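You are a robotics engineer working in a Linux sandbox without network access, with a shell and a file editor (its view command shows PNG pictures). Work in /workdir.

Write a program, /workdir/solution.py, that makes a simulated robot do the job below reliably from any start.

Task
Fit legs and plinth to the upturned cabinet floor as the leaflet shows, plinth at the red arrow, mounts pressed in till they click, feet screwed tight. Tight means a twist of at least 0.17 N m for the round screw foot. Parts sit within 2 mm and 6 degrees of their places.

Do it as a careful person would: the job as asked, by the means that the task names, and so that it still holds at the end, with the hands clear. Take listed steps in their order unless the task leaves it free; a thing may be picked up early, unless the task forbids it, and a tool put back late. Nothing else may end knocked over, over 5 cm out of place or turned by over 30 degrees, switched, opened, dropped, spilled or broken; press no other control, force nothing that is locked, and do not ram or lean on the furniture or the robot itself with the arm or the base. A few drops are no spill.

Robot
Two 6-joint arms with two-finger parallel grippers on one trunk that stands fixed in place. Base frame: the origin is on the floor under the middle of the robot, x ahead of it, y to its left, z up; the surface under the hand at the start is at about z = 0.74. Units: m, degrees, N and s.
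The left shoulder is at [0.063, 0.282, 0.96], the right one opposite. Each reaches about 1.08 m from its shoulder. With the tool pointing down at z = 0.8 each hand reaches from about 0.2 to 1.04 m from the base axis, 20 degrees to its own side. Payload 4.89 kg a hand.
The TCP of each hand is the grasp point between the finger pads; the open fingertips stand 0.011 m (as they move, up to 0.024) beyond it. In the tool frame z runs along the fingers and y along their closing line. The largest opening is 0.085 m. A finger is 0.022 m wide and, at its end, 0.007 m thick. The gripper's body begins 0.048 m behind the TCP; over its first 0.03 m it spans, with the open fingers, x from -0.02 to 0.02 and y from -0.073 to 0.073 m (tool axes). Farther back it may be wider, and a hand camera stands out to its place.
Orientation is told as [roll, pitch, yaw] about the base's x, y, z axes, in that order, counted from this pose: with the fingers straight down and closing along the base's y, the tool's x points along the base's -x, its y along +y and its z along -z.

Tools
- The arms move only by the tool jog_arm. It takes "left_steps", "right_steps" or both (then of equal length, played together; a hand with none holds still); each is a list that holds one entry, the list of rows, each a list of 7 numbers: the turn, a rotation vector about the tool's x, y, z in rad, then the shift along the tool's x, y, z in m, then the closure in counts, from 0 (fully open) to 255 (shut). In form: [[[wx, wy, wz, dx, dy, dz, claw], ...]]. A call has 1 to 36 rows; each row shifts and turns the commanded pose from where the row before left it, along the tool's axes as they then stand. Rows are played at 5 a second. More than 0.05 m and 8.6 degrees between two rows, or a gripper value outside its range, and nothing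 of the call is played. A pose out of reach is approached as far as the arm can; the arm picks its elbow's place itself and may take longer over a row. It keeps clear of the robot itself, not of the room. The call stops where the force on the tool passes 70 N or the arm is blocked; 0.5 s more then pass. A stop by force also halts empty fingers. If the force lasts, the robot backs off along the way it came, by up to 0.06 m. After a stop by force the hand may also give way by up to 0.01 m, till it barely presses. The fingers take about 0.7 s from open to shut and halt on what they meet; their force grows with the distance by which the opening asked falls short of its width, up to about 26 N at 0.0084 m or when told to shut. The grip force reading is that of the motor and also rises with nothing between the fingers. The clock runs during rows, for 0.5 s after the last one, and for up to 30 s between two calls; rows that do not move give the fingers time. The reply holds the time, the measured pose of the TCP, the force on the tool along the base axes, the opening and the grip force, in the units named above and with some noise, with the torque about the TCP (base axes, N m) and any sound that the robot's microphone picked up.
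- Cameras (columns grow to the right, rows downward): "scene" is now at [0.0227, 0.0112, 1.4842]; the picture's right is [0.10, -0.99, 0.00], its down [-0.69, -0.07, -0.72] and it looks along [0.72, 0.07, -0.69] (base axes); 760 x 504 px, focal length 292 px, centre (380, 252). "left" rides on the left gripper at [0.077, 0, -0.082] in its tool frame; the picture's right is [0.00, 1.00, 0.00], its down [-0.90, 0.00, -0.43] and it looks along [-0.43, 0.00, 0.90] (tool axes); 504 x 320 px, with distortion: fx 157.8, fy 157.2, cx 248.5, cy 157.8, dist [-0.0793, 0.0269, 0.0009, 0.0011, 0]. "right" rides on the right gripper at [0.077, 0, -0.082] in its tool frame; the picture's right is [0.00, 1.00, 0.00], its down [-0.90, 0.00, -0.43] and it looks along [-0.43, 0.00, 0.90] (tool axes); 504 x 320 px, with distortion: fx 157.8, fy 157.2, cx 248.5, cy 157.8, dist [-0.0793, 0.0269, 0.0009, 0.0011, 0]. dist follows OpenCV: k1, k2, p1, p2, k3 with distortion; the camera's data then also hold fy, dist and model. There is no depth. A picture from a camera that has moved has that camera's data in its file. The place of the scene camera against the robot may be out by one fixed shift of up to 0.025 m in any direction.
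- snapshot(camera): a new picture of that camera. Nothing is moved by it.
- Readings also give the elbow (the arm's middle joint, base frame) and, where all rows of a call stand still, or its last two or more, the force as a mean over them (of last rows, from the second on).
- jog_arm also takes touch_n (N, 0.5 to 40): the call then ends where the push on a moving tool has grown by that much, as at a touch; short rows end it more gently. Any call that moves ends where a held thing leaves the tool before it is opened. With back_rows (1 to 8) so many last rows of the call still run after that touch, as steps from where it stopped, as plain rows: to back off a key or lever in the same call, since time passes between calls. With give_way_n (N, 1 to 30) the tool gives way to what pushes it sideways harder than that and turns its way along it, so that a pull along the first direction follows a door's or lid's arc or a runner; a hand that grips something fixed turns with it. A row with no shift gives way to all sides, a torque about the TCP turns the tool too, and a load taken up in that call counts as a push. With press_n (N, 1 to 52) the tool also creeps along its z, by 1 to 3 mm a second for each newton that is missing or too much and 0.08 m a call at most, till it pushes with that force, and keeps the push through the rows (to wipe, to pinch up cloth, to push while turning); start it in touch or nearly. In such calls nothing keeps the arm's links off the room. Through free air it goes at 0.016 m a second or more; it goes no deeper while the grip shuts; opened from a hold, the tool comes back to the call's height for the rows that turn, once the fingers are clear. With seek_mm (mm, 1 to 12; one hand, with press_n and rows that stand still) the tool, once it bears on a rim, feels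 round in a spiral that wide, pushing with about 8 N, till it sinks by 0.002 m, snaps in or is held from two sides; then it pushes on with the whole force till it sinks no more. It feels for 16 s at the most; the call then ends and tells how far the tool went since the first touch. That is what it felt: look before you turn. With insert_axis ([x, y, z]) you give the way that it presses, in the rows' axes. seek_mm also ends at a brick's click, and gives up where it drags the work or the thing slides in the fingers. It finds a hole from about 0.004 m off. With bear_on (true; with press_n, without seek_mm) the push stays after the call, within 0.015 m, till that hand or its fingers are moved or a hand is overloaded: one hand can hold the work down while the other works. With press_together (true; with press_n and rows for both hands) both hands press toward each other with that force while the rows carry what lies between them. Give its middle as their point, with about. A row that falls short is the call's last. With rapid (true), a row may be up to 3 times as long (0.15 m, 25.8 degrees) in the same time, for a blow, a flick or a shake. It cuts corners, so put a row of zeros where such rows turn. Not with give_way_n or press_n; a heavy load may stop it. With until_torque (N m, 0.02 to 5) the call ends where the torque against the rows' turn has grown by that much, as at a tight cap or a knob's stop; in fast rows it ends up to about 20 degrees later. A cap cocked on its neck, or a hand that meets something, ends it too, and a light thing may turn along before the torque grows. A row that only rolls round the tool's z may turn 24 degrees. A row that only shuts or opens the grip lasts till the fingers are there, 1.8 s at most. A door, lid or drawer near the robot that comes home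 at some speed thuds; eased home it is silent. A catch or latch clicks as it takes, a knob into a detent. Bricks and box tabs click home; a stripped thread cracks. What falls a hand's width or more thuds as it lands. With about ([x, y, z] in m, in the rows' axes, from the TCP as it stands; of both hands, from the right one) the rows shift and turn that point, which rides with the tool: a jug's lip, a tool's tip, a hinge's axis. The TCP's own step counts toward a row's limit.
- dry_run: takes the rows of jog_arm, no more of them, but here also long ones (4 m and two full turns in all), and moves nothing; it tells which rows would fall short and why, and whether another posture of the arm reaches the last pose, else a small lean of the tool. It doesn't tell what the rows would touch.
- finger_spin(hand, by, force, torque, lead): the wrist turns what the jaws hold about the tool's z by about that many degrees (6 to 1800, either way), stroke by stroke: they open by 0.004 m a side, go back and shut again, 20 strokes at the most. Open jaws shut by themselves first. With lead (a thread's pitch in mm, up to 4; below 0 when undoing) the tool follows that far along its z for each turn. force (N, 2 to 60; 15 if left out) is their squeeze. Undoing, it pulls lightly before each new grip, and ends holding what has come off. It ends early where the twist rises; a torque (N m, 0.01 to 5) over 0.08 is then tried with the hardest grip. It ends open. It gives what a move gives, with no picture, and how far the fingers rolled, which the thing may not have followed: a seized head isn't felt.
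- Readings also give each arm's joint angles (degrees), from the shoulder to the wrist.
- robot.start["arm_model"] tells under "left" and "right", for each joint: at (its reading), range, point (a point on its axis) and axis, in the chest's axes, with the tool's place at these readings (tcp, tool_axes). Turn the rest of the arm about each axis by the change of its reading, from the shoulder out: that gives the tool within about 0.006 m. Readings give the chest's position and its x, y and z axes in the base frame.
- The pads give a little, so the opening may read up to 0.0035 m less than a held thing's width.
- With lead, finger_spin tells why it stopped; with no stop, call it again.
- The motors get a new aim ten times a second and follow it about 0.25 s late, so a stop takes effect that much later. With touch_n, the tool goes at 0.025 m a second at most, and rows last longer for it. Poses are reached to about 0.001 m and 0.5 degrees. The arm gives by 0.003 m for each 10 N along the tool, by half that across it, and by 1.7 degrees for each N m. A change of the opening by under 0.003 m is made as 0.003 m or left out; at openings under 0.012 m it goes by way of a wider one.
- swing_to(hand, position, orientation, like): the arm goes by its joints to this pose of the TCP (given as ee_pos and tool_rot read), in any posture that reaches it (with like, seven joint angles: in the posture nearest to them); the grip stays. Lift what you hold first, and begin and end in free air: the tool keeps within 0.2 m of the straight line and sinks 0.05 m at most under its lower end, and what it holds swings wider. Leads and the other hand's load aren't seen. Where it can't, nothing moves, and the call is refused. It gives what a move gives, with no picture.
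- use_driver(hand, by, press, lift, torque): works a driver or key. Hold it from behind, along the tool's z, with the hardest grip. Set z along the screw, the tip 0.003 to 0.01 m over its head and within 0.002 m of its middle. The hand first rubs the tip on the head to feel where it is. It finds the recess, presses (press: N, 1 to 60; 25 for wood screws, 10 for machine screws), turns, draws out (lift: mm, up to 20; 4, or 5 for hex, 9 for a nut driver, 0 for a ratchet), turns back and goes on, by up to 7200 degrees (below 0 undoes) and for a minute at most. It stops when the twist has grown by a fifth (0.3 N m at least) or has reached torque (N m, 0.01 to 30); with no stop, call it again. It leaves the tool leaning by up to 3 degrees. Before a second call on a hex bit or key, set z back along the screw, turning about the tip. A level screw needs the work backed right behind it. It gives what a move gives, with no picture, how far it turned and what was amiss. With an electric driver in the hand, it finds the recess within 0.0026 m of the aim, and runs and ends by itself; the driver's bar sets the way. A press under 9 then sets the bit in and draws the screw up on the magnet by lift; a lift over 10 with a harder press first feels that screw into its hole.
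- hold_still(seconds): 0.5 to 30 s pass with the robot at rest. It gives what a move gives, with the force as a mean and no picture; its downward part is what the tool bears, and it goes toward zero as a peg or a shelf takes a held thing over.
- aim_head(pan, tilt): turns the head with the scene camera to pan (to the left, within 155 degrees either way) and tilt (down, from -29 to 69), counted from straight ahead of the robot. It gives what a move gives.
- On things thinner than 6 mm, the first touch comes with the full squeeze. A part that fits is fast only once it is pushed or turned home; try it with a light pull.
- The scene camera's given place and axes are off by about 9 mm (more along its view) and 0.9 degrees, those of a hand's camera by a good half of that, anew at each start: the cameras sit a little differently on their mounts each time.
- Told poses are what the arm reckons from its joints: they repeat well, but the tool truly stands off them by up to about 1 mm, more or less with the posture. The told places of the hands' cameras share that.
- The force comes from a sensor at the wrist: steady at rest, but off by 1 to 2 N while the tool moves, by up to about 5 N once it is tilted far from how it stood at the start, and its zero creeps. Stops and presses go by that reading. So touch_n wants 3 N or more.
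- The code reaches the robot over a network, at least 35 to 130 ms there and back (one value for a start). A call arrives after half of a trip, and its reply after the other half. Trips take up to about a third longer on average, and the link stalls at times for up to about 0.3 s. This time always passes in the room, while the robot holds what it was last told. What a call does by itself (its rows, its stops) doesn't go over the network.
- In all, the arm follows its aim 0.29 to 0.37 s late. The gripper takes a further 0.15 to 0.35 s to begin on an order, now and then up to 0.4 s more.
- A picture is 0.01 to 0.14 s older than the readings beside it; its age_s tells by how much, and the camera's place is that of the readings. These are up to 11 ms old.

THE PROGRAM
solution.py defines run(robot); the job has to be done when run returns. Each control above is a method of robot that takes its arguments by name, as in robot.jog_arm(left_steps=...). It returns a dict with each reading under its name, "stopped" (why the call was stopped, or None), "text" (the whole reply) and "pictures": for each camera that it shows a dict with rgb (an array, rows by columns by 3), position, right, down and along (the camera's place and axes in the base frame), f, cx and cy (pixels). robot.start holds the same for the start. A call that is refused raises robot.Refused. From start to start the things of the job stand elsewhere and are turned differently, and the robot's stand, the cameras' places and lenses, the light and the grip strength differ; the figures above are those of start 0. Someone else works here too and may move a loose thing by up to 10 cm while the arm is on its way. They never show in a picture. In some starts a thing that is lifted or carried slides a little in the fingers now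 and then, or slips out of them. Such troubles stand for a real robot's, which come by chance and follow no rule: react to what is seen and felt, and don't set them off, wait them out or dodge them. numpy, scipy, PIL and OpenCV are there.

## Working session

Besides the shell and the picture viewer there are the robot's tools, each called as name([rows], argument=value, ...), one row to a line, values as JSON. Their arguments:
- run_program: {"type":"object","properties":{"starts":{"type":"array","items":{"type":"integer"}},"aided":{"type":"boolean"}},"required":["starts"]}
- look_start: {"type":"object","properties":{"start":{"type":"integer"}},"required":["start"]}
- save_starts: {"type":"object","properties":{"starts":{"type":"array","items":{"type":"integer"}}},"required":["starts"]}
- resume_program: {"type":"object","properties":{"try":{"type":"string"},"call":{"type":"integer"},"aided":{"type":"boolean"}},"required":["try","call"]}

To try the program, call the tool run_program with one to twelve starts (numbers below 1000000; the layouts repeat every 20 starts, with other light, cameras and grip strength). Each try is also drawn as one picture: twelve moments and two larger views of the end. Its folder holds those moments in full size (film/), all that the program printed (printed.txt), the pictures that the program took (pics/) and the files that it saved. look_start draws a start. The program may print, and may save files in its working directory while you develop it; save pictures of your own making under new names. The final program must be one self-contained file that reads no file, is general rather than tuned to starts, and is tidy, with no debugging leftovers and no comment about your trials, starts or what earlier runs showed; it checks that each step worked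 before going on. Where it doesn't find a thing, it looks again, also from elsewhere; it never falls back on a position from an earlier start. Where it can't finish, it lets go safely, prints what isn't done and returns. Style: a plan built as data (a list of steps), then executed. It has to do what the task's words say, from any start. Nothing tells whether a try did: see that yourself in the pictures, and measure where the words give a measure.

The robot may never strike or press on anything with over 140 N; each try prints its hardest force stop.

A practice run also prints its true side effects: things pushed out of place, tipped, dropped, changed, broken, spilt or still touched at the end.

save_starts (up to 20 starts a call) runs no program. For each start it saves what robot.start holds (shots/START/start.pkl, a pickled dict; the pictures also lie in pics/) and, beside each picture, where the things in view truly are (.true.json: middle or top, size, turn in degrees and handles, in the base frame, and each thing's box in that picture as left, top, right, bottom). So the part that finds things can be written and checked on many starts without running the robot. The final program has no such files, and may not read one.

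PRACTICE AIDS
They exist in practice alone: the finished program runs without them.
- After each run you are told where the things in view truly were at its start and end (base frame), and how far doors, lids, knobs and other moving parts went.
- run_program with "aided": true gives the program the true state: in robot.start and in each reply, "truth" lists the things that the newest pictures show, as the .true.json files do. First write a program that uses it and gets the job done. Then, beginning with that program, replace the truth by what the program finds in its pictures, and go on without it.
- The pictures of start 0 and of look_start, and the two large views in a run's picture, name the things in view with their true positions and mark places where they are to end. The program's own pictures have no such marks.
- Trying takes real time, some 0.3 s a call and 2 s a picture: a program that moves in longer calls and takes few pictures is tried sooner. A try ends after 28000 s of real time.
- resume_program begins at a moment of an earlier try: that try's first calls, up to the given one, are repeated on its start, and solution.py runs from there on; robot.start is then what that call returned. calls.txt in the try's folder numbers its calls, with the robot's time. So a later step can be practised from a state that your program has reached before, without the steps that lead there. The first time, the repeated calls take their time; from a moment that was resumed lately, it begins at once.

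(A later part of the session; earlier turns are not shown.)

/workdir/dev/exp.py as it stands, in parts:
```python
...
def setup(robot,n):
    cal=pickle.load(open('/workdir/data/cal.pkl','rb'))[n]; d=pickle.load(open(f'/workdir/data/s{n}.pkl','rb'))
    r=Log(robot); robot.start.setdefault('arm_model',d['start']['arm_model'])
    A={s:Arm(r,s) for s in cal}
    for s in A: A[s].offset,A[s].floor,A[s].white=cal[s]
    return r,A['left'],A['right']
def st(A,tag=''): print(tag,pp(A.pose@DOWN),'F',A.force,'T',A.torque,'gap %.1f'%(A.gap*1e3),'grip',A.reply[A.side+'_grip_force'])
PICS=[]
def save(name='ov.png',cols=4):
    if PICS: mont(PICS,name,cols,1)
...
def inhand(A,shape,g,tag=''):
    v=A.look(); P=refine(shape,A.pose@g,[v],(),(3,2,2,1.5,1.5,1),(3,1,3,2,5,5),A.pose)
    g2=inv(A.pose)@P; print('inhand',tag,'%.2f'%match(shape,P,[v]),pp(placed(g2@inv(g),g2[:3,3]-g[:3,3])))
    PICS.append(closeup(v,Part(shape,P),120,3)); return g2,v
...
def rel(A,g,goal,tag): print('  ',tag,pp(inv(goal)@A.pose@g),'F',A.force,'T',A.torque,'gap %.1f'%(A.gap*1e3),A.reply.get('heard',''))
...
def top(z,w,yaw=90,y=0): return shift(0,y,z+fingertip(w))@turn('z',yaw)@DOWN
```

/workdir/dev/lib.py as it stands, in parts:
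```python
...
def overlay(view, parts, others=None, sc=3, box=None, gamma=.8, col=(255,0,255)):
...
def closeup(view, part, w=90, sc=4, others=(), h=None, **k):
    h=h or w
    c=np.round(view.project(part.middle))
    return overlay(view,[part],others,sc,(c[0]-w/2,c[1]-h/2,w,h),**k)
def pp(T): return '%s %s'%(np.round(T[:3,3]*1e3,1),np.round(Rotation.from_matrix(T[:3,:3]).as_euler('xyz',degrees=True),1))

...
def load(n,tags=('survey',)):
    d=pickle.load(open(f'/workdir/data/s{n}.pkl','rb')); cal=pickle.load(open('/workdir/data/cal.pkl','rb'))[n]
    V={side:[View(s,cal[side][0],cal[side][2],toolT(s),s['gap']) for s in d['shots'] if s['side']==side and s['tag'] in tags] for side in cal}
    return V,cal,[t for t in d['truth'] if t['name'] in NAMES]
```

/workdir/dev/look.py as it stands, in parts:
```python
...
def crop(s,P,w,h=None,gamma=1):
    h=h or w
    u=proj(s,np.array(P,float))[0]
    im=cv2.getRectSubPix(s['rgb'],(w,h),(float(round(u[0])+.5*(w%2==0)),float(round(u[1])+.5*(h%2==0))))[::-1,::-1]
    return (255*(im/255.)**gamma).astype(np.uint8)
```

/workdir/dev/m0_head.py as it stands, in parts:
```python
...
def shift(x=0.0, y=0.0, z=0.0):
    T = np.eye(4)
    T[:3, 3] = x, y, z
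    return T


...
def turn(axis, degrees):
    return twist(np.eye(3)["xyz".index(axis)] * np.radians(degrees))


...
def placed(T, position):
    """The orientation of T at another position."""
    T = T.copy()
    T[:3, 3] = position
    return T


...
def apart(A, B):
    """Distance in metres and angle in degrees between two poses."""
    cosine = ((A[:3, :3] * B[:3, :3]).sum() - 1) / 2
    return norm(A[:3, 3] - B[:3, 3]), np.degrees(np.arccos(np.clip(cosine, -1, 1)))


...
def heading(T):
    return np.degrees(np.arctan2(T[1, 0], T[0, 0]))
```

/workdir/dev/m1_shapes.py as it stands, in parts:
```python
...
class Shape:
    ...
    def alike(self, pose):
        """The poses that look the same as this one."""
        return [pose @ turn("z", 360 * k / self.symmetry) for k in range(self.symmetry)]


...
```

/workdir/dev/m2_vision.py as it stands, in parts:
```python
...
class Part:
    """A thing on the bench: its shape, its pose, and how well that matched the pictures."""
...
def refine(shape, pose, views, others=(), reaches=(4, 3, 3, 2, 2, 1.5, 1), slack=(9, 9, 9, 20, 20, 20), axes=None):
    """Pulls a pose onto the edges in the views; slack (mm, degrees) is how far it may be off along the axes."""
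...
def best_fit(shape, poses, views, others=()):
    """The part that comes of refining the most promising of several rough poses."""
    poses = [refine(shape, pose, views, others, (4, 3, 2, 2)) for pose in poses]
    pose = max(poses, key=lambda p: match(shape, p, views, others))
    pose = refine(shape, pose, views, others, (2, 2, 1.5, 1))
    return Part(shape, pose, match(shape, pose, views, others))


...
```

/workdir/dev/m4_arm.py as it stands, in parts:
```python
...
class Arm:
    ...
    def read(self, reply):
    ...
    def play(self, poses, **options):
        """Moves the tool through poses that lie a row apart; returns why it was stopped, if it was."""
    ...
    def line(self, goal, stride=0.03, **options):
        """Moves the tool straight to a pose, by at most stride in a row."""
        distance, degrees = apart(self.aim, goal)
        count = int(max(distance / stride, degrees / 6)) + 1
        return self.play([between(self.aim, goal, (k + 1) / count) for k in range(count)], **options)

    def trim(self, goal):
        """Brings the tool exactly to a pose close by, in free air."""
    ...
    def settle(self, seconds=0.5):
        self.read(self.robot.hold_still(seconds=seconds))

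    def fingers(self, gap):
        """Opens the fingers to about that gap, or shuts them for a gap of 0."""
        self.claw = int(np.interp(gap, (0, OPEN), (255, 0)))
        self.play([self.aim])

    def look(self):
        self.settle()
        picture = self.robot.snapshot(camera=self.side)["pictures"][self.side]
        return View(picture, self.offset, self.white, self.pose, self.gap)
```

```bash
cd /workdir && cat > solution.py <<'EOF'
exec(open('/workdir/dev/exp.py').read())
def run(robot):
    r,L,A=setup(robot,106); A.claw=255
    g,goal=pickle.load(open('/workdir/data/g.pkl','rb'))
    print('q',np.degrees(A.q),np.degrees(A.limits[5]))
    try:
        rel(A,g,goal,'start')
        T0=A.pose.copy(); axis=(T0@g)[:3,3]
        def at(deg,sunk): return shift(*axis)@shift(z=-sunk)@turn('z',-deg)@shift(*-axis)@T0
        sunk=0; a0=0
        for k in range(10):
            span=np.linspace(a0,a0+170 if k==0 else a0+340,9 if k==0 else 18)[1:]
            s=A.play([at(a,sunk+(a-a0)/360*.002) for a in span],until_torque=0.2)
            done=((heading(T0)-heading(A.pose))-a0)%360
            print('stroke',k,s,'turned',done,'t',A.reply['t']); rel(A,g,goal,'end')
            if s:
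                A.settle(1); rel(A,g,goal,'still')
                for j in range(6):
                    s=A.play([A.aim@turn('z',1.5*(i+1)) for i in range(3)]); A.settle(.6); rel(A,g,goal,'more')
                    if abs(A.torque[2])>.45: break
                break
            sunk+=(span[-1]-a0)/360*.002
            A.fingers(.062); a0=-170
            A.play([at(a,sunk) for a in np.linspace(span[-1],a0,18)[1:]])
            v=A.look(); P=refine(FOOT,goal@shift(z=.015-sunk),[v],(),(3,2,2,1),(1,1,3,.1,.1,.1)); print('foot',pp(inv(goal)@P)); PICS.append(closeup(v,Part(FOOT,P),120,3))
            A.fingers(0); rel(A,g,goal,'shut')
        A.fingers(.07); A.line(shift(z=.05)@A.aim)
        v=A.look(); P=refine(FOOT,goal@shift(z=.015-sunk),[v],(),(3,2,2,1),(1,1,3,.1,.1,.1)); print('foot',pp(inv(goal)@P)); PICS.append(closeup(v,Part(FOOT,P),120,3))
    finally: save(cols=5)
EOF
```

```text
(no output)
```

resume_program(try="009_start106", call=299, aided=true)

```text
start 106: the program ran to its end; ended at 487 s after 48 calls; force stops 0; side effects: none; picture: runs/011_start106/film.png
truly, at the start (base frame, m): upturned cabinet floor middle [0.735, 0.13, 0.75], turned -90.0 degrees; square black leg middle [0.725, 0.344, 0.79], turned -90.0 degrees; square black leg middle [0.725, -0.066, 0.79], turned -177.0 degrees; square black leg middle [0.822, 0.496, 0.789], turned 151.0 degrees; square black leg middle [0.694, -0.13, 0.79], turned -87.0 degrees; orange plinth catch middle [0.625, 0.35, 0.757], turned -90.0 degrees; orange plinth catch middle [0.593, -0.097, 0.757], turned -87.0 degrees; green plinth middle [0.799, -0.176, 0.798], turned -87.0 degrees; silver plinth vent middle [0.871, 0.401, 0.773], turned 38.0 degrees; grey leg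 mount middle [0.599, 0.604, 0.758], turned -176.0 degrees; grey leg mount middle [0.573, 0.448, 0.763], turned -179.0 degrees; grey leg mount middle [0.6, -0.197, 0.768], turned -87.0 degrees; grey leg mount middle [0.605, -0.291, 0.768], turned -87.0 degrees; round screw foot middle [0.725, 0.538, 0.768], turned -90.0 degrees; round screw foot middle [0.697, 0.44, 0.767], turned -4.0 degrees; round screw foot middle [0.698, -0.208, 0.768], turned -87.0 degrees
truly, at the end (base frame, m): upturned cabinet floor middle [0.735, 0.13, 0.75], turned -90.0 degrees; square black leg middle [0.725, 0.344, 0.79], turned -90.0 degrees; square black leg middle [0.657, 0.032, 0.808], turned 179.0 degrees; square black leg middle [0.822, 0.496, 0.789], turned 151.0 degrees; square black leg middle [0.658, 0.228, 0.808], turned -92.0 degrees; orange plinth catch middle [0.647, 0.032, 0.818], turned -91.0 degrees; orange plinth catch middle [0.648, 0.228, 0.818], turned -92.0 degrees; green plinth middle [0.799, -0.176, 0.798], turned -87.0 degrees; silver plinth vent middle [0.871, 0.401, 0.773], turned 38.0 degrees; grey leg mount middle [0.599, 0.604, 0.758], turned -176.0 degrees; grey leg mount middle [0.573, 0.448, 0.763], turned -179.0 degrees; grey leg mount middle [0.658, 0.228, 0.768], turned -91.0 degrees; grey leg mount middle [0.656, 0.032, 0.768], turned -91.0 degrees; round screw foot middle [0.725, 0.538, 0.768], turned -90.0 degrees; round screw foot middle [0.697, 0.44, 0.767], turned -4.0 degrees; round screw foot middle [0.658, 0.228, 0.843], turned -90.0 degrees
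4.5] [   0.3   -0.4 -136.4] F [-1.9 -0.7 10. ] T [0.   0.14 0.04] gap 51.1 
foot [ 0.1  0.8 15. ] [-0.  0. -0.]
   shut [1.2 0.5 8.1] [   0.4   -0.1 -156.5] F [0.1 0.3 0.5] T [-0.05  0.02  0.  ] gap 51.1 
stroke 1 None turned 306.4 t 407.3
   end [1.  0.9 6.2] [   0.3   -0.2 -136.4] F [-0.2  0.3  0.3] T [-0.07 -0.01  0.05] gap 51.1 
foot [ 0.3  0.8 13.1] [-0.  0. -0.]
   shut [1.2 0.7 6.5] [   0.6   -0.  -156.5] F [-0.3  0.3  0.5] T [-0.04 -0.03  0.  ] gap 50.8 
stroke 2 None turned 306.4 t 420.6
   end [1.3 0.8 4.9] [   0.2   -0.1 -136.4] F [1.6 0.4 0.4] T [-0.03  0.    0.03] gap 50.8 
foot [ 0.2  0.7 11.1] [-0.  0. -0.]
   shut [1.2 0.8 5. ] [   0.5   -0.4 -156.5] F [0.4 0.1 0.3] T [ 0.01  0.06 -0.02] gap 50.8 
stroke 3 None turned 306.4 t 433.9
   end [1.  0.8 3.4] [   0.3   -0.3 -136.4] F [0.1 0.4 0.2] T [0.01 0.09 0.04] gap 50.8 
foot [0.1 0.5 9.1] [-0.  0. -0.]
   shut [1.6 1.  3.7] [   0.4   -0.1 -156.6] F [0.  0.1 0.3] T [-0.05 -0.01  0.01] gap 50.8 
stroke 4 None turned 306.30000000000007 t 447.1
   end [1.1 0.9 1.9] [   0.1   -0.2 -136.3] F [ 2.6 -0.5  0. ] T [-0.03 -0.15  0.04] gap 50.8 
foot [0.3 0.5 7.4] [-0.  0. -0.]
   shut [0.8 0.2 1.5] [   0.5   -0.4 -156.6] F [ 0.5  0.2 -0.1] T [-0.03  0.07  0.01] gap 50.4 
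stroke 5 None turned 306.5 t 460.4
   end [ 1.1  0.5 -0. ] [   0.3   -0.5 -136.5] F [-1.2  1.9  0.4] T [0.1  0.04 0.05] gap 50.4 
foot [-0.1  0.5  5.4] [-0.  0. -0.]
   shut [1.1 1.  0.1] [   0.5   -0.4 -156.6] F [ 0.4  0.1 -0.2] T [0.01 0.06 0.  ] gap 50.4 
   > jog_arm {'until_torque': 0.2} t 473.7 | stopped in row 17 (right hand): the torque grew by the amount asked; the commanded pose is now the measured one | ['stopped in row 17 (right hand): the torque grew by the amount asked; the commanded pose is now the measured one'] ['stopped in row 17 (right hand)', 'truth']
stroke 6 stopped in row 17 (right hand): the torque grew by the amount asked; the commanded pose is now the measured one turned 288.29999999999995 t 473.7
   end [ 0.7  1.1 -1.7] [   0.1   -0.2 -118.3] F [ 0.   0.1 -0.1] T [ 0.01 -0.09 -0.29] gap 50.4 
   still [ 0.6  1.1 -1.7] [  -0.    -0.2 -117.7] F [ 0.3 -0.2  0.1] T [ 0.01 -0.08 -0.3 ] gap 50.4 
   more [ 0.6  1.2 -1.8] [   0.4   -0.4 -121.5] F [0.9 0.5 0.1] T [-0.11 -0.04  0.01] gap 50.4 
   more [ 0.8  1.4 -1.7] [   0.2   -0.4 -125.3] F [0.6 0.2 0.3] T [-0.05  0.09  0.32] gap 50.4 
   more [ 0.8  1.4 -1.8] [   0.4   -0.5 -128.5] F [1.4 1.1 0.3] T [-0.08 -0.13  1.26] gap 50.4 
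foot [-0.2  0.6  3.6] [-0.  0.  0.]
```

```bash
cd /workdir && tail -3 runs/011_start106/calls.txt | cut -c1-200; cat dev/mont.py; python3 - <<'EOF'
import pickle
d=pickle.load(open('/workdir/data/s106.pkl','rb'))
import numpy as np
print(pickle.load(open('/workdir/data/cal.pkl','rb'))[106])
print(d['start']['arm_model']['left'])
EOF
grep -n "" all.txt | sed -n 1,400p | grep -E "start|plinth  |vent" | cut -c1-150
```

```text
345 485.6 s jog_arm
346 486.7 s hold_still
347 486.8 s snapshot
import sys
from PIL import Image
def mont(files, out, cols=2, scale=2, crop=None, rot=False):
    ims=[Image.open(f).convert('RGB') if isinstance(f,str) else Image.fromarray(f) for f in files]
    if crop: ims=[i.crop(crop) for i in ims]
    if rot: ims=[i.rotate(180) for i in ims]
    ims=[i.resize((int(i.width*scale),int(i.height*scale)),Image.BICUBIC) for i in ims]
    w=max(i.width for i in ims); h=max(i.height for i in ims)
    rows=(len(ims)+cols-1)//cols
    W=Image.new('RGB',(w*cols,h*rows))
    for k,i in enumerate(ims): W.paste(i,((k%cols)*w,(k//cols)*h))
    W.save(out)
{'left': (array([-0.00287059,  0.00183822,  0.00766111, -0.00300183, -0.00456122,
       -0.00318369]), array([[-0.00381407,  0.99999273,  0.        ,  0.73324518],
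       [-0.99999273, -0.00381407,  0.        ,  0.13228524],
       [ 0.        ,  0.        ,  1.        ,  0.75802362],
       [ 0.        ,  0.        ,  0.        ,  1.        ]]), array([1.01114206, 1.00149031, 0.98802395])), 'right': (array([ 0.00211594, -0.00308883, -0.00273393, -0.00025237,  0.00141878,
       -0.00052267]), array([[-0.00299139,  0.99999553,  0.        ,  0.735042  ],
       [-0.99999553, -0.00299139,  0.        ,  0.12992738],
       [ 0.        ,  0.        ,  1.        ,  0.76134045],
       [ 0.        ,  0.        ,  0.        ,  1.        ]]), array([1.00421941, 1.00440529, 0.99137931]))}
{'at': [-5.88, -3.99, 0.0, 104.75, 100.66, 90.06, -5.83], 'range': [[-170.0, 170.0], [-95.0, 112.0], [0.0, 0.0], [2.0, 164.0], [-66.0, 273.0], [-170.0, 170.0], [-175.0, 175.0]], 'point': [[0.06, 0.42, 0.0], [0.0741, 0.2827, 0.0], [0.0741, 0.2827, 0.0], [0.0313, 0.41, 0.424], [0.4144, 0.4494, 0.3507], [0.4274, 0.3231, 0.3507], [0.5267, 0.3334, 0.2506]], 'axis': [[0.0, 0.0, -1.0], [-0.1024, 0.9947, 0.0], [0.0, 0.0, 0.0], [-0.1024, 0.9947, 0.0], [0.1024, -0.9947, 0.0], [0.9947, 0.1024, -0.0019], [0.002, -0.0008, 1.0]], 'slides': [False, False, False, False, False, False, False], 'tcp': [0.5264, 0.3335, 0.1085], 'tool_axes': [[-1.0, -0.0009, 0.002], [-0.0009, 1.0, 0.0008], [-0.002, 0.0008, -1.0]]}
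1:== start 0 16
2:  green plinth             [0.931, -0.242, 0.798] yaw -91.0 tilt 0 [0.749, 0.847]  
12:  silver plinth vent       [0.923, 0.35, 0.774] yaw -90.0 tilt 0 [0.749, 0.799]  
18:== start 1 16
19:  green plinth             [0.825, -0.251, 0.789] yaw 87.0 tilt 0 [0.74, 0.838]  [0.28, 0.025, 0.098]
29:  silver plinth vent       [0.773, 0.35, 0.774] yaw -90.0 tilt 0 [0.749, 0.799]  [0.13, 0.022, 0.05]
35:== start 2 16
36:  green plinth             [0.936, -0.362, 0.796] yaw -36.0 tilt 3 [0.74, 0.852]  
46:  silver plinth vent       [0.921, 0.475, 0.751] yaw 163.0 tilt 90 [0.74, 0.762]  
52:== start 3 16
53:  green plinth             [0.966, -0.34, 0.798] yaw -91.0 tilt 0 [0.749, 0.847]  
63:  silver plinth vent       [1.001, 0.276, 0.774] yaw 31.0 tilt 0 [0.749, 0.799]  
69:== start 4 16
70:  green plinth             [0.817, -0.344, 0.798] yaw -90.0 tilt 0 [0.749, 0.847]  
80:  silver plinth vent       [0.88, 0.314, 0.772] yaw 157.0 tilt 7 [0.74, 0.804]  
86:== start 5 16
87:  green plinth             [0.825, -0.287, 0.798] yaw -89.0 tilt 0 [0.749, 0.847]  
97:  silver plinth vent       [0.876, 0.353, 0.772] yaw -42.0 tilt 8 [0.74, 0.805]  
103:== start 6 16
104:  green plinth             [0.799, -0.176, 0.798] yaw -87.0 tilt 0 [0.749, 0.847]  
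114:  silver plinth vent       [0.871, 0.401, 0.773] yaw 38.0 tilt 8 [0.74, 0.806]  
120:== start 7 16
121:  green plinth             [0.83, -0.339, 0.798] yaw -94.0 tilt 0 [0.749, 0.847]  
131:  silver plinth vent       [0.895, 0.299, 0.751] yaw -95.0 tilt 90 [0.74, 0.762]  
137:== start 8 16
138:  green plinth             [0.869, -0.341, 0.798] yaw -90.0 tilt 0 [0.749, 0.847]  
148:  silver plinth vent       [0.873, 0.25, 0.774] yaw -90.0 tilt 0 [0.749, 0.799]  
154:== start 9 16
155:  green plinth             [0.847, -0.332, 0.798] yaw -87.0 tilt 0 [0.749, 0.847]  
165:  silver plinth vent       [0.873, 0.25, 0.774] yaw -90.0 tilt 0 [0.749, 0.799]  
171:== start 10 16
172:  green plinth             [0.933, -0.285, 0.798] yaw -88.0 tilt 0 [0.749, 0.847]  
182:  silver plinth vent       [0.94, 0.301, 0.774] yaw -21.0 tilt 0 [0.749, 0.799]  
188:== start 11 16
189:  green plinth             [0.86, -0.377, 0.798] yaw -85.0 tilt 0 [0.749, 0.847]  
199:  silver plinth vent       [0.91, 0.241, 0.774] yaw -106.0 tilt 0 [0.749, 0.799]  
205:== start 12 16
206:  green plinth             [0.977, -0.335, 0.798] yaw -90.0 tilt 0 [0.749, 0.847]  
216:  silver plinth vent       [0.973, 0.25, 0.774] yaw -90.0 tilt 0 [0.749, 0.799]  
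222:== start 13 16
223:  green plinth             [0.788, -0.294, 0.798] yaw -92.0 tilt 0 [0.749, 0.847]  
233:  silver plinth vent       [0.828, 0.315, 0.772] yaw 176.0 tilt 7 [0.74, 0.805]  
239:== start 14 16
240:  green plinth             [0.793, -0.194, 0.798] yaw -88.0 tilt 0 [0.749, 0.847]  
250:  silver plinth vent       [0.779, 0.397, 0.774] yaw -91.0 tilt 0 [0.749, 0.799]  
256:== start 15 16
257:  green plinth             [0.794, -0.199, 0.798] yaw -94.0 tilt 0 [0.749, 0.847]  
267:  silver plinth vent       [0.773, 0.4, 0.774] yaw -90.0 tilt 0 [0.749, 0.799]  
273:== start 16 16
274:  green plinth             [0.848, -0.327, 0.798] yaw -93.0 tilt 0 [0.749, 0.847]  
284:  silver plinth vent       [0.961, 0.294, 0.751] yaw 96.0 tilt 90 [0.74, 0.762]  
290:== start 17 16
291:  green plinth             [0.872, -0.301, 0.798] yaw -92.0 tilt 0 [0.749, 0.847]  
301:  silver plinth vent       [0.873, 0.3, 0.774] yaw -90.0 tilt 0 [0.749, 0.799]  
307:== start 18 16
308:  green plinth             [0.753, -0.399, 0.798] yaw 86.0 tilt 0 [0.749, 0.847]  
318:  silver plinth vent       [0.773, 0.2, 0.774] yaw -90.0 tilt 0 [0.749, 0.799]  
324:== start 19 16
325:  green plinth             [0.977, -0.285, 0.798] yaw -90.0 tilt 0 [0.749, 0.847]  
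335:  silver plinth vent       [1.005, 0.296, 0.774] yaw 154.0 tilt 0 [0.749, 0.799]  
```

```bash
cd /workdir && cat > solution.py <<'EOF'
exec(open('/workdir/dev/exp.py').read())
def pick2(A,shape,near,G0,width,looks):
    A.line(placed(A.aim,np.r_[A.aim[:2,3],.98]),.045)
    V=[]
    for T in looks:
        A.line(T,.045); V.append(A.look())
    p=max([best_fit(shape,[q],V) for q in near],key=lambda p:p.score)
    print('found',shape.name,'%.2f'%p.score,pp(p.pose)); PICS.extend(overlay(v,[p],sc=1.2) for v in V[:2])
    G=min([p.pose@G0@turn('z',a) for a in (0,180)],key=lambda T:apart(T,A.aim)[1]); P=p.pose
    A.fingers(width+.014); A.line(shift(z=.07)@G); A.trim(shift(z=.07)@G); A.line(G,touch_n=8); A.fingers(0); st(A,'shut'); g0=inv(A.pose)@P
    A.line(placed(A.aim,np.r_[A.aim[:2,3],.95])); A.settle(); st(A,'lifted'); g,v=inhand(A,shape,g0); PICS[-1]=overlay(v,[Part(shape,A.pose@g)],sc=1.2); return g
def run(robot):
    r,L,A=setup(robot,106)
    try:
        F=A.floor
        A.line(placed(A.aim,np.r_[A.aim[:2,3],.98]),.045); A.fingers(.085); A.line(shift(.7,.1,.98)@DOWN,.045)
        g=pick2(A,PLINTH,[shift(.799+d,-.176,.749)@turn('z',-87) for d in (-.004,0,.004)],top(.028,.016,0),.016,
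             [shift(.72,-.176,.93)@DOWN,shift(.8,-.176,.95)@turn('z',-45)@DOWN,shift(.8,-.176,.95)@turn('z',-90)@DOWN])
        goal=F@shift(0,-.126,0)
        T=shift(z=.04)@goal@inv(g); A.line(placed(T,np.r_[T[:2,3],.95]),.045); A.line(T); g,v=inhand(A,PLINTH,g)
        cs=[Part(CATCH,refine(CATCH,F@shift(x,-.078,.05),[v],[Part(PLINTH,A.pose@g)],(3,2,2,1),(1,1,1,1,1,4))) for x in (-.098,.098)]
        for c in cs: print('catch',pp(inv(F)@c.pose))
        PICS[-1]=overlay(v,[Part(PLINTH,A.pose@g)]+cs,sc=1.2)
        A.trim(shift(z=.026)@goal@inv(g)); rel(A,g,goal,'pre')
        for h in (.02,.014,.008,.003,-.002):
            s=A.line(shift(z=h)@goal@inv(g),.002,touch_n=5); rel(A,g,goal,'down %s'%bool(s))
            if s: break
        for f in (8,15):
            A.play([A.aim]*8,press_n=f); rel(A,g,goal,'press %d'%f)
        g,v=inhand(A,PLINTH,g); rel(A,g,goal,'in'); PICS[-1]=overlay(v,[Part(PLINTH,A.pose@g)]+cs,sc=1.2)
        A.fingers(.03); A.line(shift(z=.12)@A.aim); v=A.look(); P=refine(PLINTH,goal,[v]); print('end',pp(inv(goal)@P)); PICS.append(overlay(v,[Part(PLINTH,P)],sc=1.2))
        A.line(shift(.5,-.4,1.05)@DOWN,.045)
        A=L; F=A.floor
        A.line(shift(.8,.4,1.0)@DOWN,.045)
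        g=pick2(A,VENT,[shift(.871,.401,.758)@turn('z',38)@turn(a,b) for a,b in (('x',0),('y',8),('y',-8),('x',8),('x',-8))],top(.02,.0216,0),.0216,
             [shift(.85,.4,.88)@DOWN,shift(.87,.33,.89)@turn('z',-40)@DOWN,shift(.87,.4,.89)@turn('z',38)@DOWN])
        goal=min(VENT.alike(F@shift(0,-.126,.054)),key=lambda T:apart(T@inv(g),DOWN)[1])
        T=shift(z=.065)@goal@inv(g); A.line(placed(T,np.r_[T[:2,3],.95]),.045); A.line(T); g,v=inhand(A,VENT,g)
        P=refine(PLINTH,F@shift(0,-.126,0),[v],[Part(VENT,A.pose@g)],(3,2,2,1),(2,2,1,1,1,1)); print('plinth',pp(inv(F)@P))
        PICS[-1]=overlay(v,[Part(VENT,A.pose@g),Part(PLINTH,P)],sc=1.2)
        goal=min(VENT.alike(P@shift(z=.054)),key=lambda T:apart(T,goal)[1])
        A.trim(shift(z=.058)@goal@inv(g)); rel(A,g,goal,'pre')
        for h in (.05,.042,.035,.02,.01,.003,-.002):
            s=A.line(shift(z=h)@goal@inv(g),.002,touch_n=5); rel(A,g,goal,'down %s'%bool(s))
            if s: break
        for f in (8,15):
            A.play([A.aim]*8,press_n=f); rel(A,g,goal,'press %d'%f)
        A.fingers(.036); A.line(shift(z=.08)@A.aim); v=A.look(); P=refine(VENT,goal,[v]); print('end',pp(inv(goal)@P)); PICS.append(overlay(v,[Part(VENT,P)],sc=1.2))
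    finally: save(cols=3)
EOF
```

```text
(no output)
```

resume_program(try="011_start106", call=347, aided=true)

```text
start 106: the program ran to its end; ended at 627 s after 98 calls; force stops 0; side effects: none; picture: runs/012_start106/film.png
truly, at the start (base frame, m): upturned cabinet floor middle [0.735, 0.13, 0.75], turned -90.0 degrees; square black leg middle [0.725, 0.344, 0.79], turned -90.0 degrees; square black leg middle [0.725, -0.066, 0.79], turned -177.0 degrees; square black leg middle [0.822, 0.496, 0.789], turned 151.0 degrees; square black leg middle [0.694, -0.13, 0.79], turned -87.0 degrees; orange plinth catch middle [0.625, 0.35, 0.757], turned -90.0 degrees; orange plinth catch middle [0.593, -0.097, 0.757], turned -87.0 degrees; green plinth middle [0.799, -0.176, 0.798], turned -87.0 degrees; silver plinth vent middle [0.871, 0.401, 0.773], turned 38.0 degrees; grey leg mount middle [0.599, 0.604, 0.758], turned -176.0 degrees; grey leg mount middle [0.573, 0.448, 0.763], turned -179.0 degrees; grey leg mount middle [0.6, -0.197, 0.768], turned -87.0 degrees; grey leg mount middle [0.605, -0.291, 0.768], turned -87.0 degrees; round screw foot middle [0.725, 0.538, 0.768], turned -90.0 degrees; round screw foot middle [0.697, 0.44, 0.767], turned -4.0 degrees; round screw foot middle [0.698, -0.208, 0.768], turned -87.0 degrees
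truly, at the end (base frame, m): upturned cabinet floor middle [0.735, 0.13, 0.75], turned -90.0 degrees; square black leg middle [0.725, 0.344, 0.79], turned -90.0 degrees; square black leg middle [0.657, 0.032, 0.808], turned 180.0 degrees; square black leg middle [0.822, 0.496, 0.789], turned 151.0 degrees; square black leg middle [0.658, 0.228, 0.808], turned -92.0 degrees; orange plinth catch middle [0.647, 0.032, 0.818], turned -90.0 degrees; orange plinth catch middle [0.647, 0.228, 0.818], turned -92.0 degrees; green plinth middle [0.614, 0.131, 0.809], turned -90.0 degrees; silver plinth vent middle [0.61, 0.131, 0.833], turned -90.0 degrees; grey leg mount middle [0.599, 0.604, 0.758], turned -176.0 degrees; grey leg mount middle [0.573, 0.446, 0.763], turned -180.0 degrees; grey leg mount middle [0.658, 0.228, 0.768], turned -91.0 degrees; grey leg mount middle [0.656, 0.032, 0.768], turned -91.0 degrees; round screw foot middle [0.725, 0.538, 0.768], turned -90.0 degrees; round screw foot middle [0.697, 0.44, 0.767], turned -4.0 degrees; round screw foot middle [0.658, 0.228, 0.843], turned -90.0 degrees
 on the tool changed by as much as was asked; the commanded pose now lies on the row's line, as far along as the tool got | ["stopped in row 3 (right hand): the force on the tool changed by as much as was asked; the commanded pose now lies on the row's line, as far along as the tool got"] ['stopped in row 3 (right hand)', 'truth']
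   down True [-1.4  0.5 -0. ] [-0.1  0.3 -0. ] F [ 0.1 -0.1 -1.1] T [-0.36  0.03 -0.01] gap 16.1 
   press 8 [-1.2  0.9 -0.1] [0.2 0.1 0.1] F [0.7 1.7 5.5] T [0.38 0.03 0.09] gap 16.1 
   press 15 [-1.2  0.9 -0.1] [0.2 0.1 0.1] F [-1.3  0.5 13. ] T [-0.12  0.1  -0.03] gap 16.1 
inhand  0.60 [ 0.1  0.1 -0.2] [-0.2  0.1  0.2]
   in [-1.3  1.   0. ] [ 0.4  0.2 -0.2] F [-0.8  0.7 12. ] T [0.02 0.08 0.04] gap 16.1 
end [-0.5  0.   0.1] [-0.5 -0.1  0.2]
found vent 0.38 [870.4 400.  753.9] [-1.1  5.7 37.8]
shut [872.8 403.5 798. ] [-1.1  5.7 37.6] F [-0.9  0.2 -0.9] T [ 0.24  0.03 -0.08] gap 22.0 grip 39.9
lifted [873.4 402.9 949.7] [-1.3  5.7 37.8] F [-1.  -1.  -2.1] T [ 0.11 -0.12  0.  ] gap 22.0 grip 39.4
inhand  0.22 [ 1.3  0.1 -2.9] [0.3 0.8 0.8]
inhand  0.41 [ 1.2 -0.5 -0.4] [ 0.1 -0.2  0. ]
plinth [  -0.2 -125.3    0. ] [ 0.  -0.1 -0.1]
   pre [-0.1  0.4 57.7] [-0.5  0.1  0.3] F [-0.8 -0.5 -1.1] T [ 0.06 -0.11  0.  ] gap 22.0 
   down False [ 0.1  0.3 49.8] [-0.5  0.   0.2] F [-0.7 -1.1 -2. ] T [ 0.13  0.01 -0.02] gap 22.0 
   down False [ 0.  -0.1 42.2] [-0.4  0.   0.3] F [-0.3 -0.8 -1.2] T [ 0.1  -0.03  0.  ] gap 22.0 
   down False [-0.1  0.2 35.1] [-0.4  0.   0.3] F [-0.7 -0.5 -1.5] T [ 0.04 -0.07  0.  ] gap 22.0 
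   down False [ 0.2 -0.  20.5] [-0.5  0.   0.2] F [-0.4 -0.5 -1.1] T [ 0.05 -0.02 -0.02] gap 22.0 
   down False [ 0.1 -0.   9.8] [-0.5  0.1  0.2] F [-0.4 -0.8 -2. ] T [ 0.11 -0.06 -0.05] gap 22.0 
   > jog_arm {'touch_n': 5} t 617.8 | stopped in row 4 (left hand): the force on the tool changed by as much as was asked; the commanded pose now lies on the row's line, as far along as the tool got | ["stopped in row 4 (left hand): the force on the tool changed by as much as was asked; the commanded pose now lies on the row's line, as far along as the tool got"] ['stopped in row 4 (left hand)', 'truth']
   down True [ 0.2 -0.1  4.5] [-0.5 -0.1  0.2] F [ 0.1 -0.5 -0.2] T [ 0.04  0.04 -0.03] gap 22.0 
   press 8 [0.3 0.1 4.4] [-0.5 -0.1  0.1] F [-1.7  0.5  6.1] T [-0.03  0.09 -0.07] gap 22.0 
   press 15 [0.3 0.2 4.3] [-0.6 -0.1  0.1] F [-3.1  0.9 13.1] T [ 0.03  0.19 -0.12] gap 22.0 
end [ 0.1 -1.9  2.5] [-3.2 -1.1 -0. ]
```

View /workdir/runs/012_start106/ov.png

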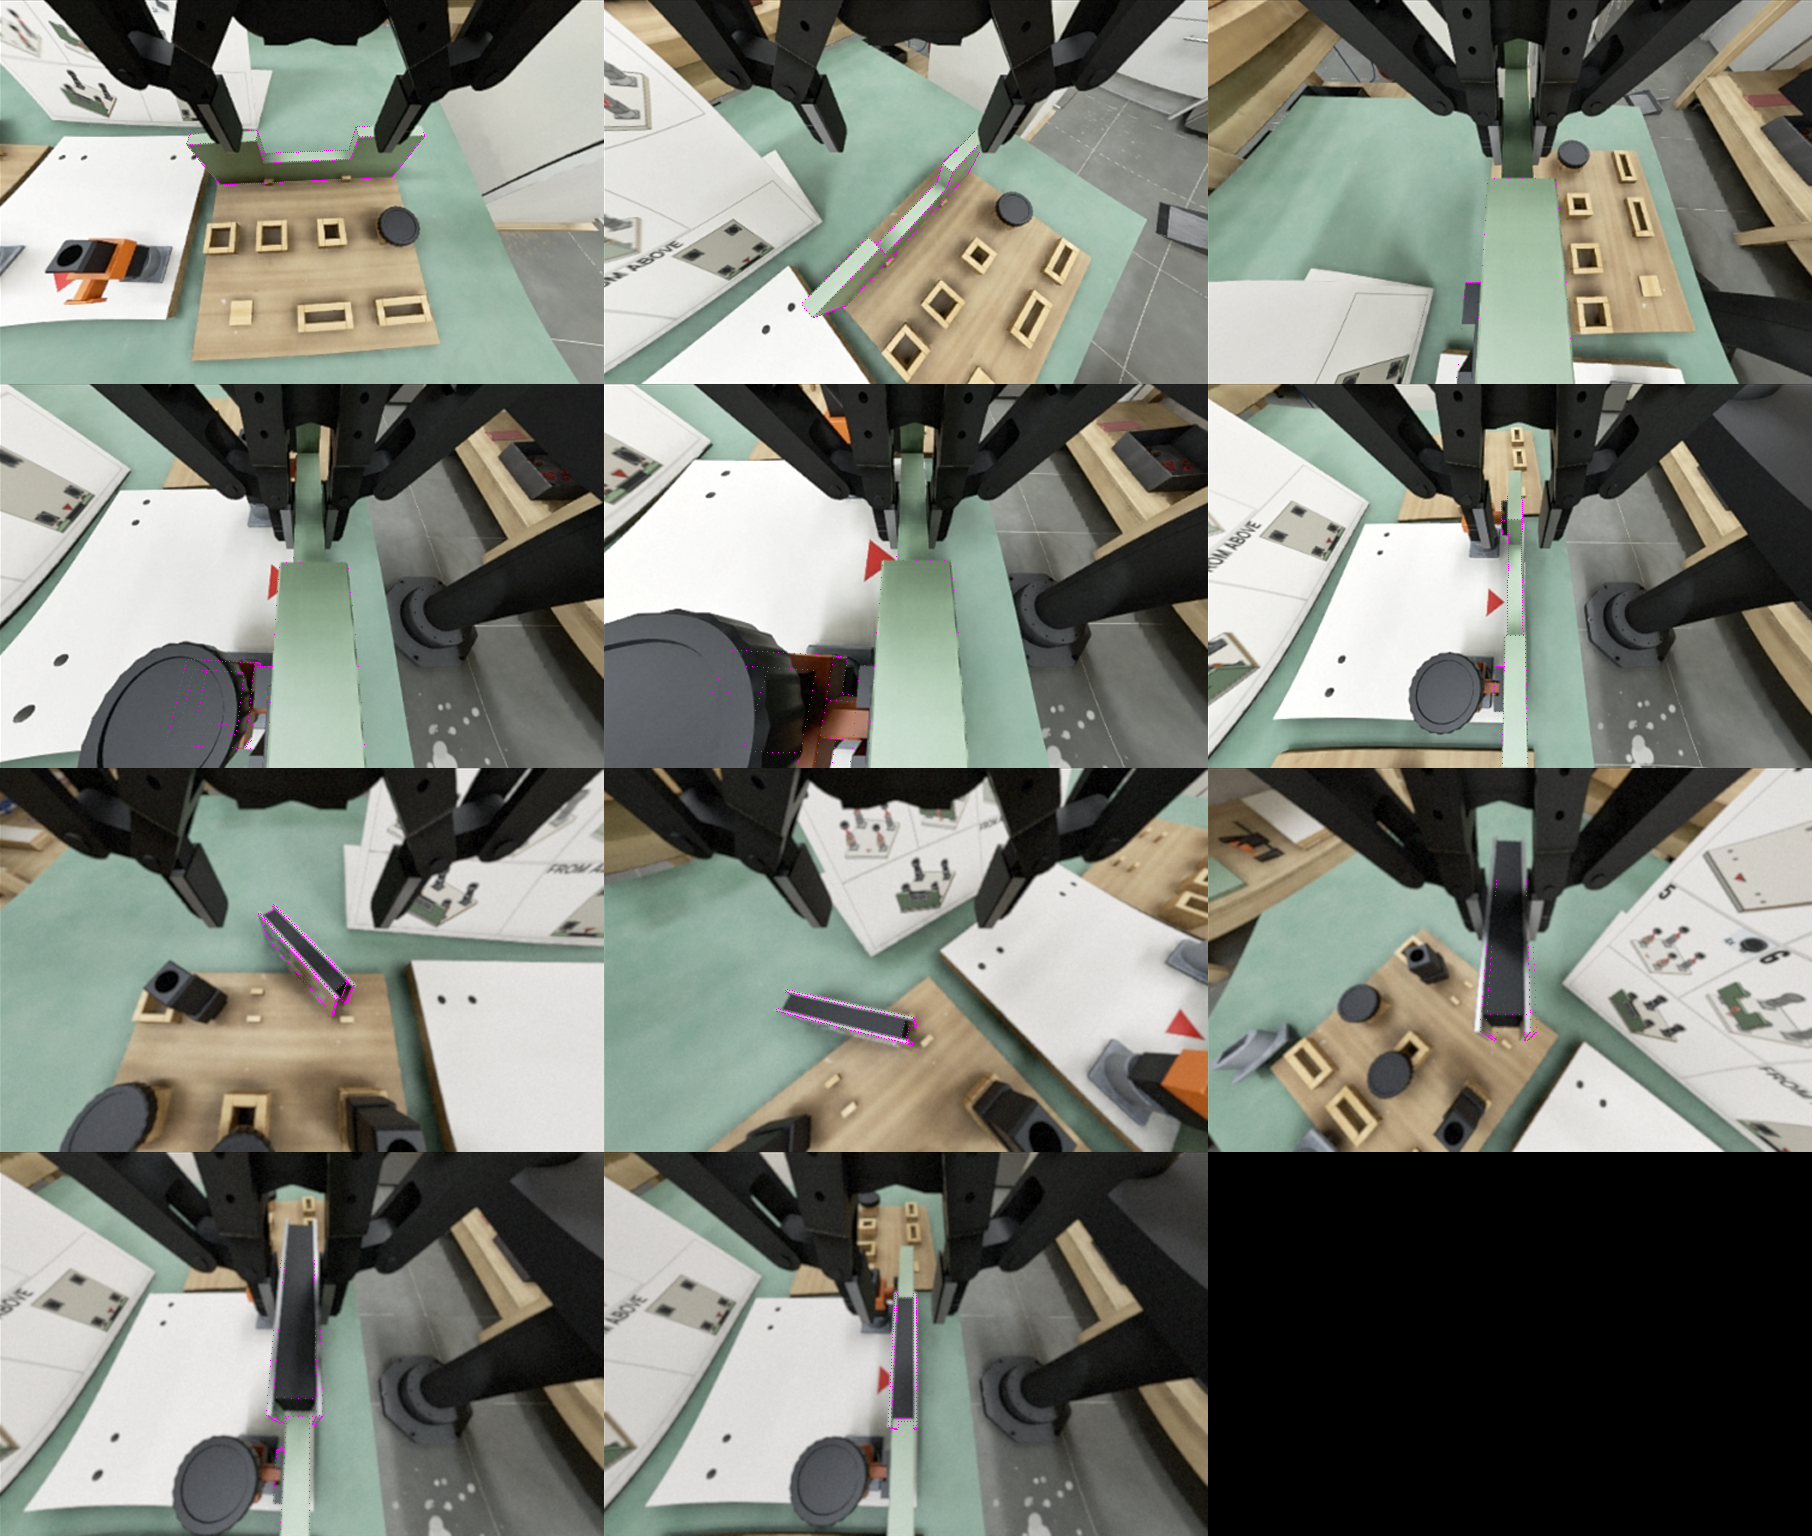

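```bash
cd /workdir && cut -c1-200 runs/012_start106/printed.txt | head -22
```

```text
found plinth 0.82 [ 794.5 -176.8  750.5] [ -0.3  -0.  -87.2]
shut [ 794.7 -176.6  803.2] [ -0.1   0.4 -87.4] F [1.2 0.5 0.7] T [-0.16  0.08  0.06] gap 16.1 grip 39.9
lifted [ 794.2 -177.5  949.7] [ -0.1   0.4 -87.4] F [ 0.2 -0.2 -3.5] T [ 0.01  0.07 -0.01] gap 16.1 grip 40.0
inhand  0.64 [0.7 0.7 0.5] [-0.4  0.5  0.4]
inhand  0.59 [-0.   0.  -0.2] [ 0.  -0.1 -0.1]
catch [-97.9 -77.6  50.1] [-0.1 -0.  -1.3]
catch [ 98. -78.  50.] [ 0.  0. -0.]
   pre [-0.8  0.4 26.2] [-0.1  0.1 -0. ] F [ 0.1 -0.2 -2.6] T [0.03 0.06 0.01] gap 16.1 
   down False [-1.1  0.7 19.4] [-0.1  0.1 -0. ] F [ 0.1 -0.1 -2.5] T [-0.01  0.04  0.01] gap 16.1 
   down False [-0.7  0.4 13.6] [-0.1  0.1 -0. ] F [ 0.5  0.  -2.8] T [-0.01  0.1   0.02] gap 16.1 
   down False [-0.9  0.4  7.7] [-0.1  0.1 -0. ] F [ 0.1  0.1 -2.3] T [-0.03  0.03 -0.01] gap 16.1 
   down False [-1.1  0.6  2.5] [-0.1  0.1 -0. ] F [ 0.2 -0.1 -2.5] T [0.   0.05 0.01] gap 16.1 
   > jog_arm {'touch_n': 5} t 543.9 | stopped in row 3 (right hand): the force on the tool changed by as much as was asked; the commanded pose now lies on the row's line, as far along as the tool got 
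   down True [-1.4  0.5 -0. ] [-0.1  0.3 -0. ] F [ 0.1 -0.1 -1.1] T [-0.36  0.03 -0.01] gap 16.1 
   press 8 [-1.2  0.9 -0.1] [0.2 0.1 0.1] F [0.7 1.7 5.5] T [0.38 0.03 0.09] gap 16.1 
   press 15 [-1.2  0.9 -0.1] [0.2 0.1 0.1] F [-1.3  0.5 13. ] T [-0.12  0.1  -0.03] gap 16.1 
inhand  0.60 [ 0.1  0.1 -0.2] [-0.2  0.1  0.2]
   in [-1.3  1.   0. ] [ 0.4  0.2 -0.2] F [-0.8  0.7 12. ] T [0.02 0.08 0.04] gap 16.1 
end [-0.5  0.   0.1] [-0.5 -0.1  0.2]
found vent 0.38 [870.4 400.  753.9] [-1.1  5.7 37.8]
shut [872.8 403.5 798. ] [-1.1  5.7 37.6] F [-0.9  0.2 -0.9] T [ 0.24  0.03 -0.08] gap 22.0 grip 39.9
lifted [873.4 402.9 949.7] [-1.3  5.7 37.8] F [-1.  -1.  -2.1] T [ 0.11 -0.12  0.  ] gap 22.0 grip 39.4
```

```bash
cd /workdir && ls runs/012_start106/pics | tail -30; cat dev/survey_solution.py | sed -n 60,125p; cat runs/012_start106/pics/$(ls runs/012_start106/pics | grep json | tail -1) | head -c 900
```

```text
395_right.json
395_right.png
402_right.json
402_right.png
405_right.json
405_right.png
408_right.json
408_right.png
423_right.json
423_right.png
427_right.json
427_right.png
443_right.json
443_right.png
447_right.json
447_right.png
453_left.json
453_left.png
457_left.json
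457_left.png
460_left.json
460_left.png
474_left.json
474_left.png
479_left.json
479_left.png
497_left.json
497_left.png
        d = R @ np.array([-np.sin(a), 0, np.cos(a)])
        c = np.array(target) - d * dist
        p = c - R @ CAM
        if min(p[2] - 0.015, c[2] - 0.03) < zmin:
            print('low', tag, p, c); return
        if not s.kin.ik(p, R, s.q)[1]:
            print('unreachable', tag); return
        s.go(p, R); s.shot(tag)
def dump(name='shots.pkl'):
    pickle.dump(SHOTS, open(name, 'wb'))
import numpy as np, cv2
def plan_view(pic, z, x0=0.35, x1=1.35, y0=-0.6, y1=0.6, step=0.004):
    X, Y = np.meshgrid(np.arange(x0, x1, step), np.arange(y0, y1, step), indexing='ij')
    P = np.dstack([X, Y, X * 0 + z]) - pic['position']
    d = P @ pic['along']
    u = pic['f'] * (P @ pic['right']) / d + pic['cx']; v = pic['f'] * (P @ pic['down']) / d + pic['cy']
    return cv2.remap(pic['rgb'], u.astype(np.float32), v.astype(np.float32), cv2.INTER_LINEAR).astype(np.float32), X, Y
def find_floor(pic):
    im, X, Y = plan_view(pic, 0.76)
    low = im.min(2); top = np.percentile(low, 98)
    white = np.clip((low / top - 0.7) / 0.15, 0, 1)
    red = np.clip(((im[..., 0] - im[..., 1]) / top - 0.15) / 0.2, 0, 1)
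    g = np.arange(-56, 57) * 0.004; gx, gy = np.meshgrid(g, g, indexing='ij')
    best = (-1,)
    for yaw in np.arange(0, 360, 3):
        c, s = np.cos(np.radians(yaw)), np.sin(np.radians(yaw))
        x, y = c * gx + s * gy, -s * gx + c * gy
        r = np.maximum(abs(x), abs(y))
        inside, ring, arrow = (r < 0.138) & (r > 0.11), (r > 0.143) & (r < 0.16), np.hypot(x, y + 0.095) < 0.02
        sc = cv2.filter2D(white, -1, (inside / inside.sum() - ring / ring.sum()).astype(np.float32))
        sc += np.minimum(cv2.filter2D(red, -1, (arrow / arrow.sum()).astype(np.float32)), 0.2) * 2
        i = np.unravel_index(sc.argmax(), sc.shape)
        best = max(best, (sc[i], X[i], Y[i], yaw))
    return best
def run(robot):
    t0 = time.time()
    _, fx, fy, fyaw = find_floor(robot.start['pictures']['scene'])
    arms = {1: Arm(robot, 'left'), -1: Arm(robot, 'right')}
    truth = {}
    def shot(A, tag):
        r = robot.snapshot(camera=A.side)
        SHOTS.append(dict(r['pictures'][A.side], p=A.p, R=A.R, q=A.q, side=A.side, tag=tag, gap=A.rep[A.side + '_finger_gap']))
        for t in r.get('truth', []): truth[(t['name'], tuple(t['centre']))] = t
    def go(A, p, R):
        rv = Rot.from_matrix(A.R.T @ R).as_rotvec()
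        n = int(max(1, np.ceil(np.linalg.norm(p - A.p) / .048), np.ceil(np.degrees(np.linalg.norm(rv)) / 8.4)))
        rows = [list(rv / n) + list((A.R @ Rot.from_rotvec(rv * i / n).as_matrix()).T @ (p - A.p) / n) + [0] for i in range(n)] + [[0] * 7] * 1
        A.update(robot.jog_arm(**{A.side + '_steps': [rows]}))
    def look(A, target, yaw, pitch, dist, tag):
        for extra in range(0, 40, 5):
            R = Rot.from_euler('z', yaw, degrees=True).as_matrix() @ rpy_to_R([0, pitch, 0])
            R = Rot.from_euler('y', -extra, degrees=True).as_matrix() @ R
            a = np.radians(8)
            p = np.array(target) - R @ np.array([-np.sin(a), 0, np.cos(a)]) * dist - R @ CAM
            if A.kin.ik(p + [0.015, 0, 0], R, A.q)[1]:
                go(A, p, R); shot(A, tag); return
        print('unreachable', tag, target, yaw, pitch)
    for s, A in arms.items():
        for dx, dy, yaw, pitch, d in [(-.1, .42, 0, 10, .28), (-.06, .44, -35, -25, .3), (.14, .45, -25, -12, .3), (.14, .31, 0, -5, .3), (-.03, .26, 35, -25, .3), (-.1, .26, 0, 5, .28)]:
            look(A, [fx + dx, fy + s * dy, .76], s * yaw, pitch, d, 'survey')
        for yaw, pitch in [(0, -25), (-60, -15), (-100, 0), (-20, 10), (55, 0)]:
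            look(A, [fx, fy, .76], s * yaw, pitch, .24, 'cal')
        go(A, np.array([.45, s * .5, 1.05]), R0)
    pic = robot.snapshot(camera='scene')['pictures']['scene']
    pickle.dump(dict(shots=SHOTS, truth=list(truth.values()), scene=pic, start=dict(robot.start)), open('survey.pkl', 'wb'))
    print('wall', t0, time.time())
{"position": [0.6071, 0.2107, 1.0111], "right": [1.0, 0.0059, 0.0001], "down": [0.0052, -0.8959, 0.4443], "along": [0.0027, -0.4443, -0.8959], "f": 157.8, "cx": 248.5, "cy": 157.8, "fy": 157.2, "dist": [-0.0793, 0.0269, 0.0009, 0.0011, 0], "model": "radial", "age_s": 0.054}
```

```bash
cd /workdir && python3 - <<'EOF'
from PIL import Image
import numpy as np
ims=[]
for n,box in (('453',(180,90,330,210)),('457',(100,110,300,210)),('460',(190,60,320,260)),('479',(190,60,320,260))):
    im=Image.open(f'runs/012_start106/pics/{n}_left.png').convert('RGB').crop(box).rotate(180)
    s=4
    ims.append(im.resize((im.width*s,im.height*s),Image.BICUBIC))
W=Image.new('RGB',(1840,900))
W.paste(ims[0],(0,0)); W.paste(ims[1],(0,490)); W.paste(ims[2],(800,0)); W.paste(ims[3],(1320,0))
W=Image.fromarray((255*(np.asarray(W)/255.)**.7).astype(np.uint8)); W.save('pics/a.png')
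EOF
```

```text
(no output)
```

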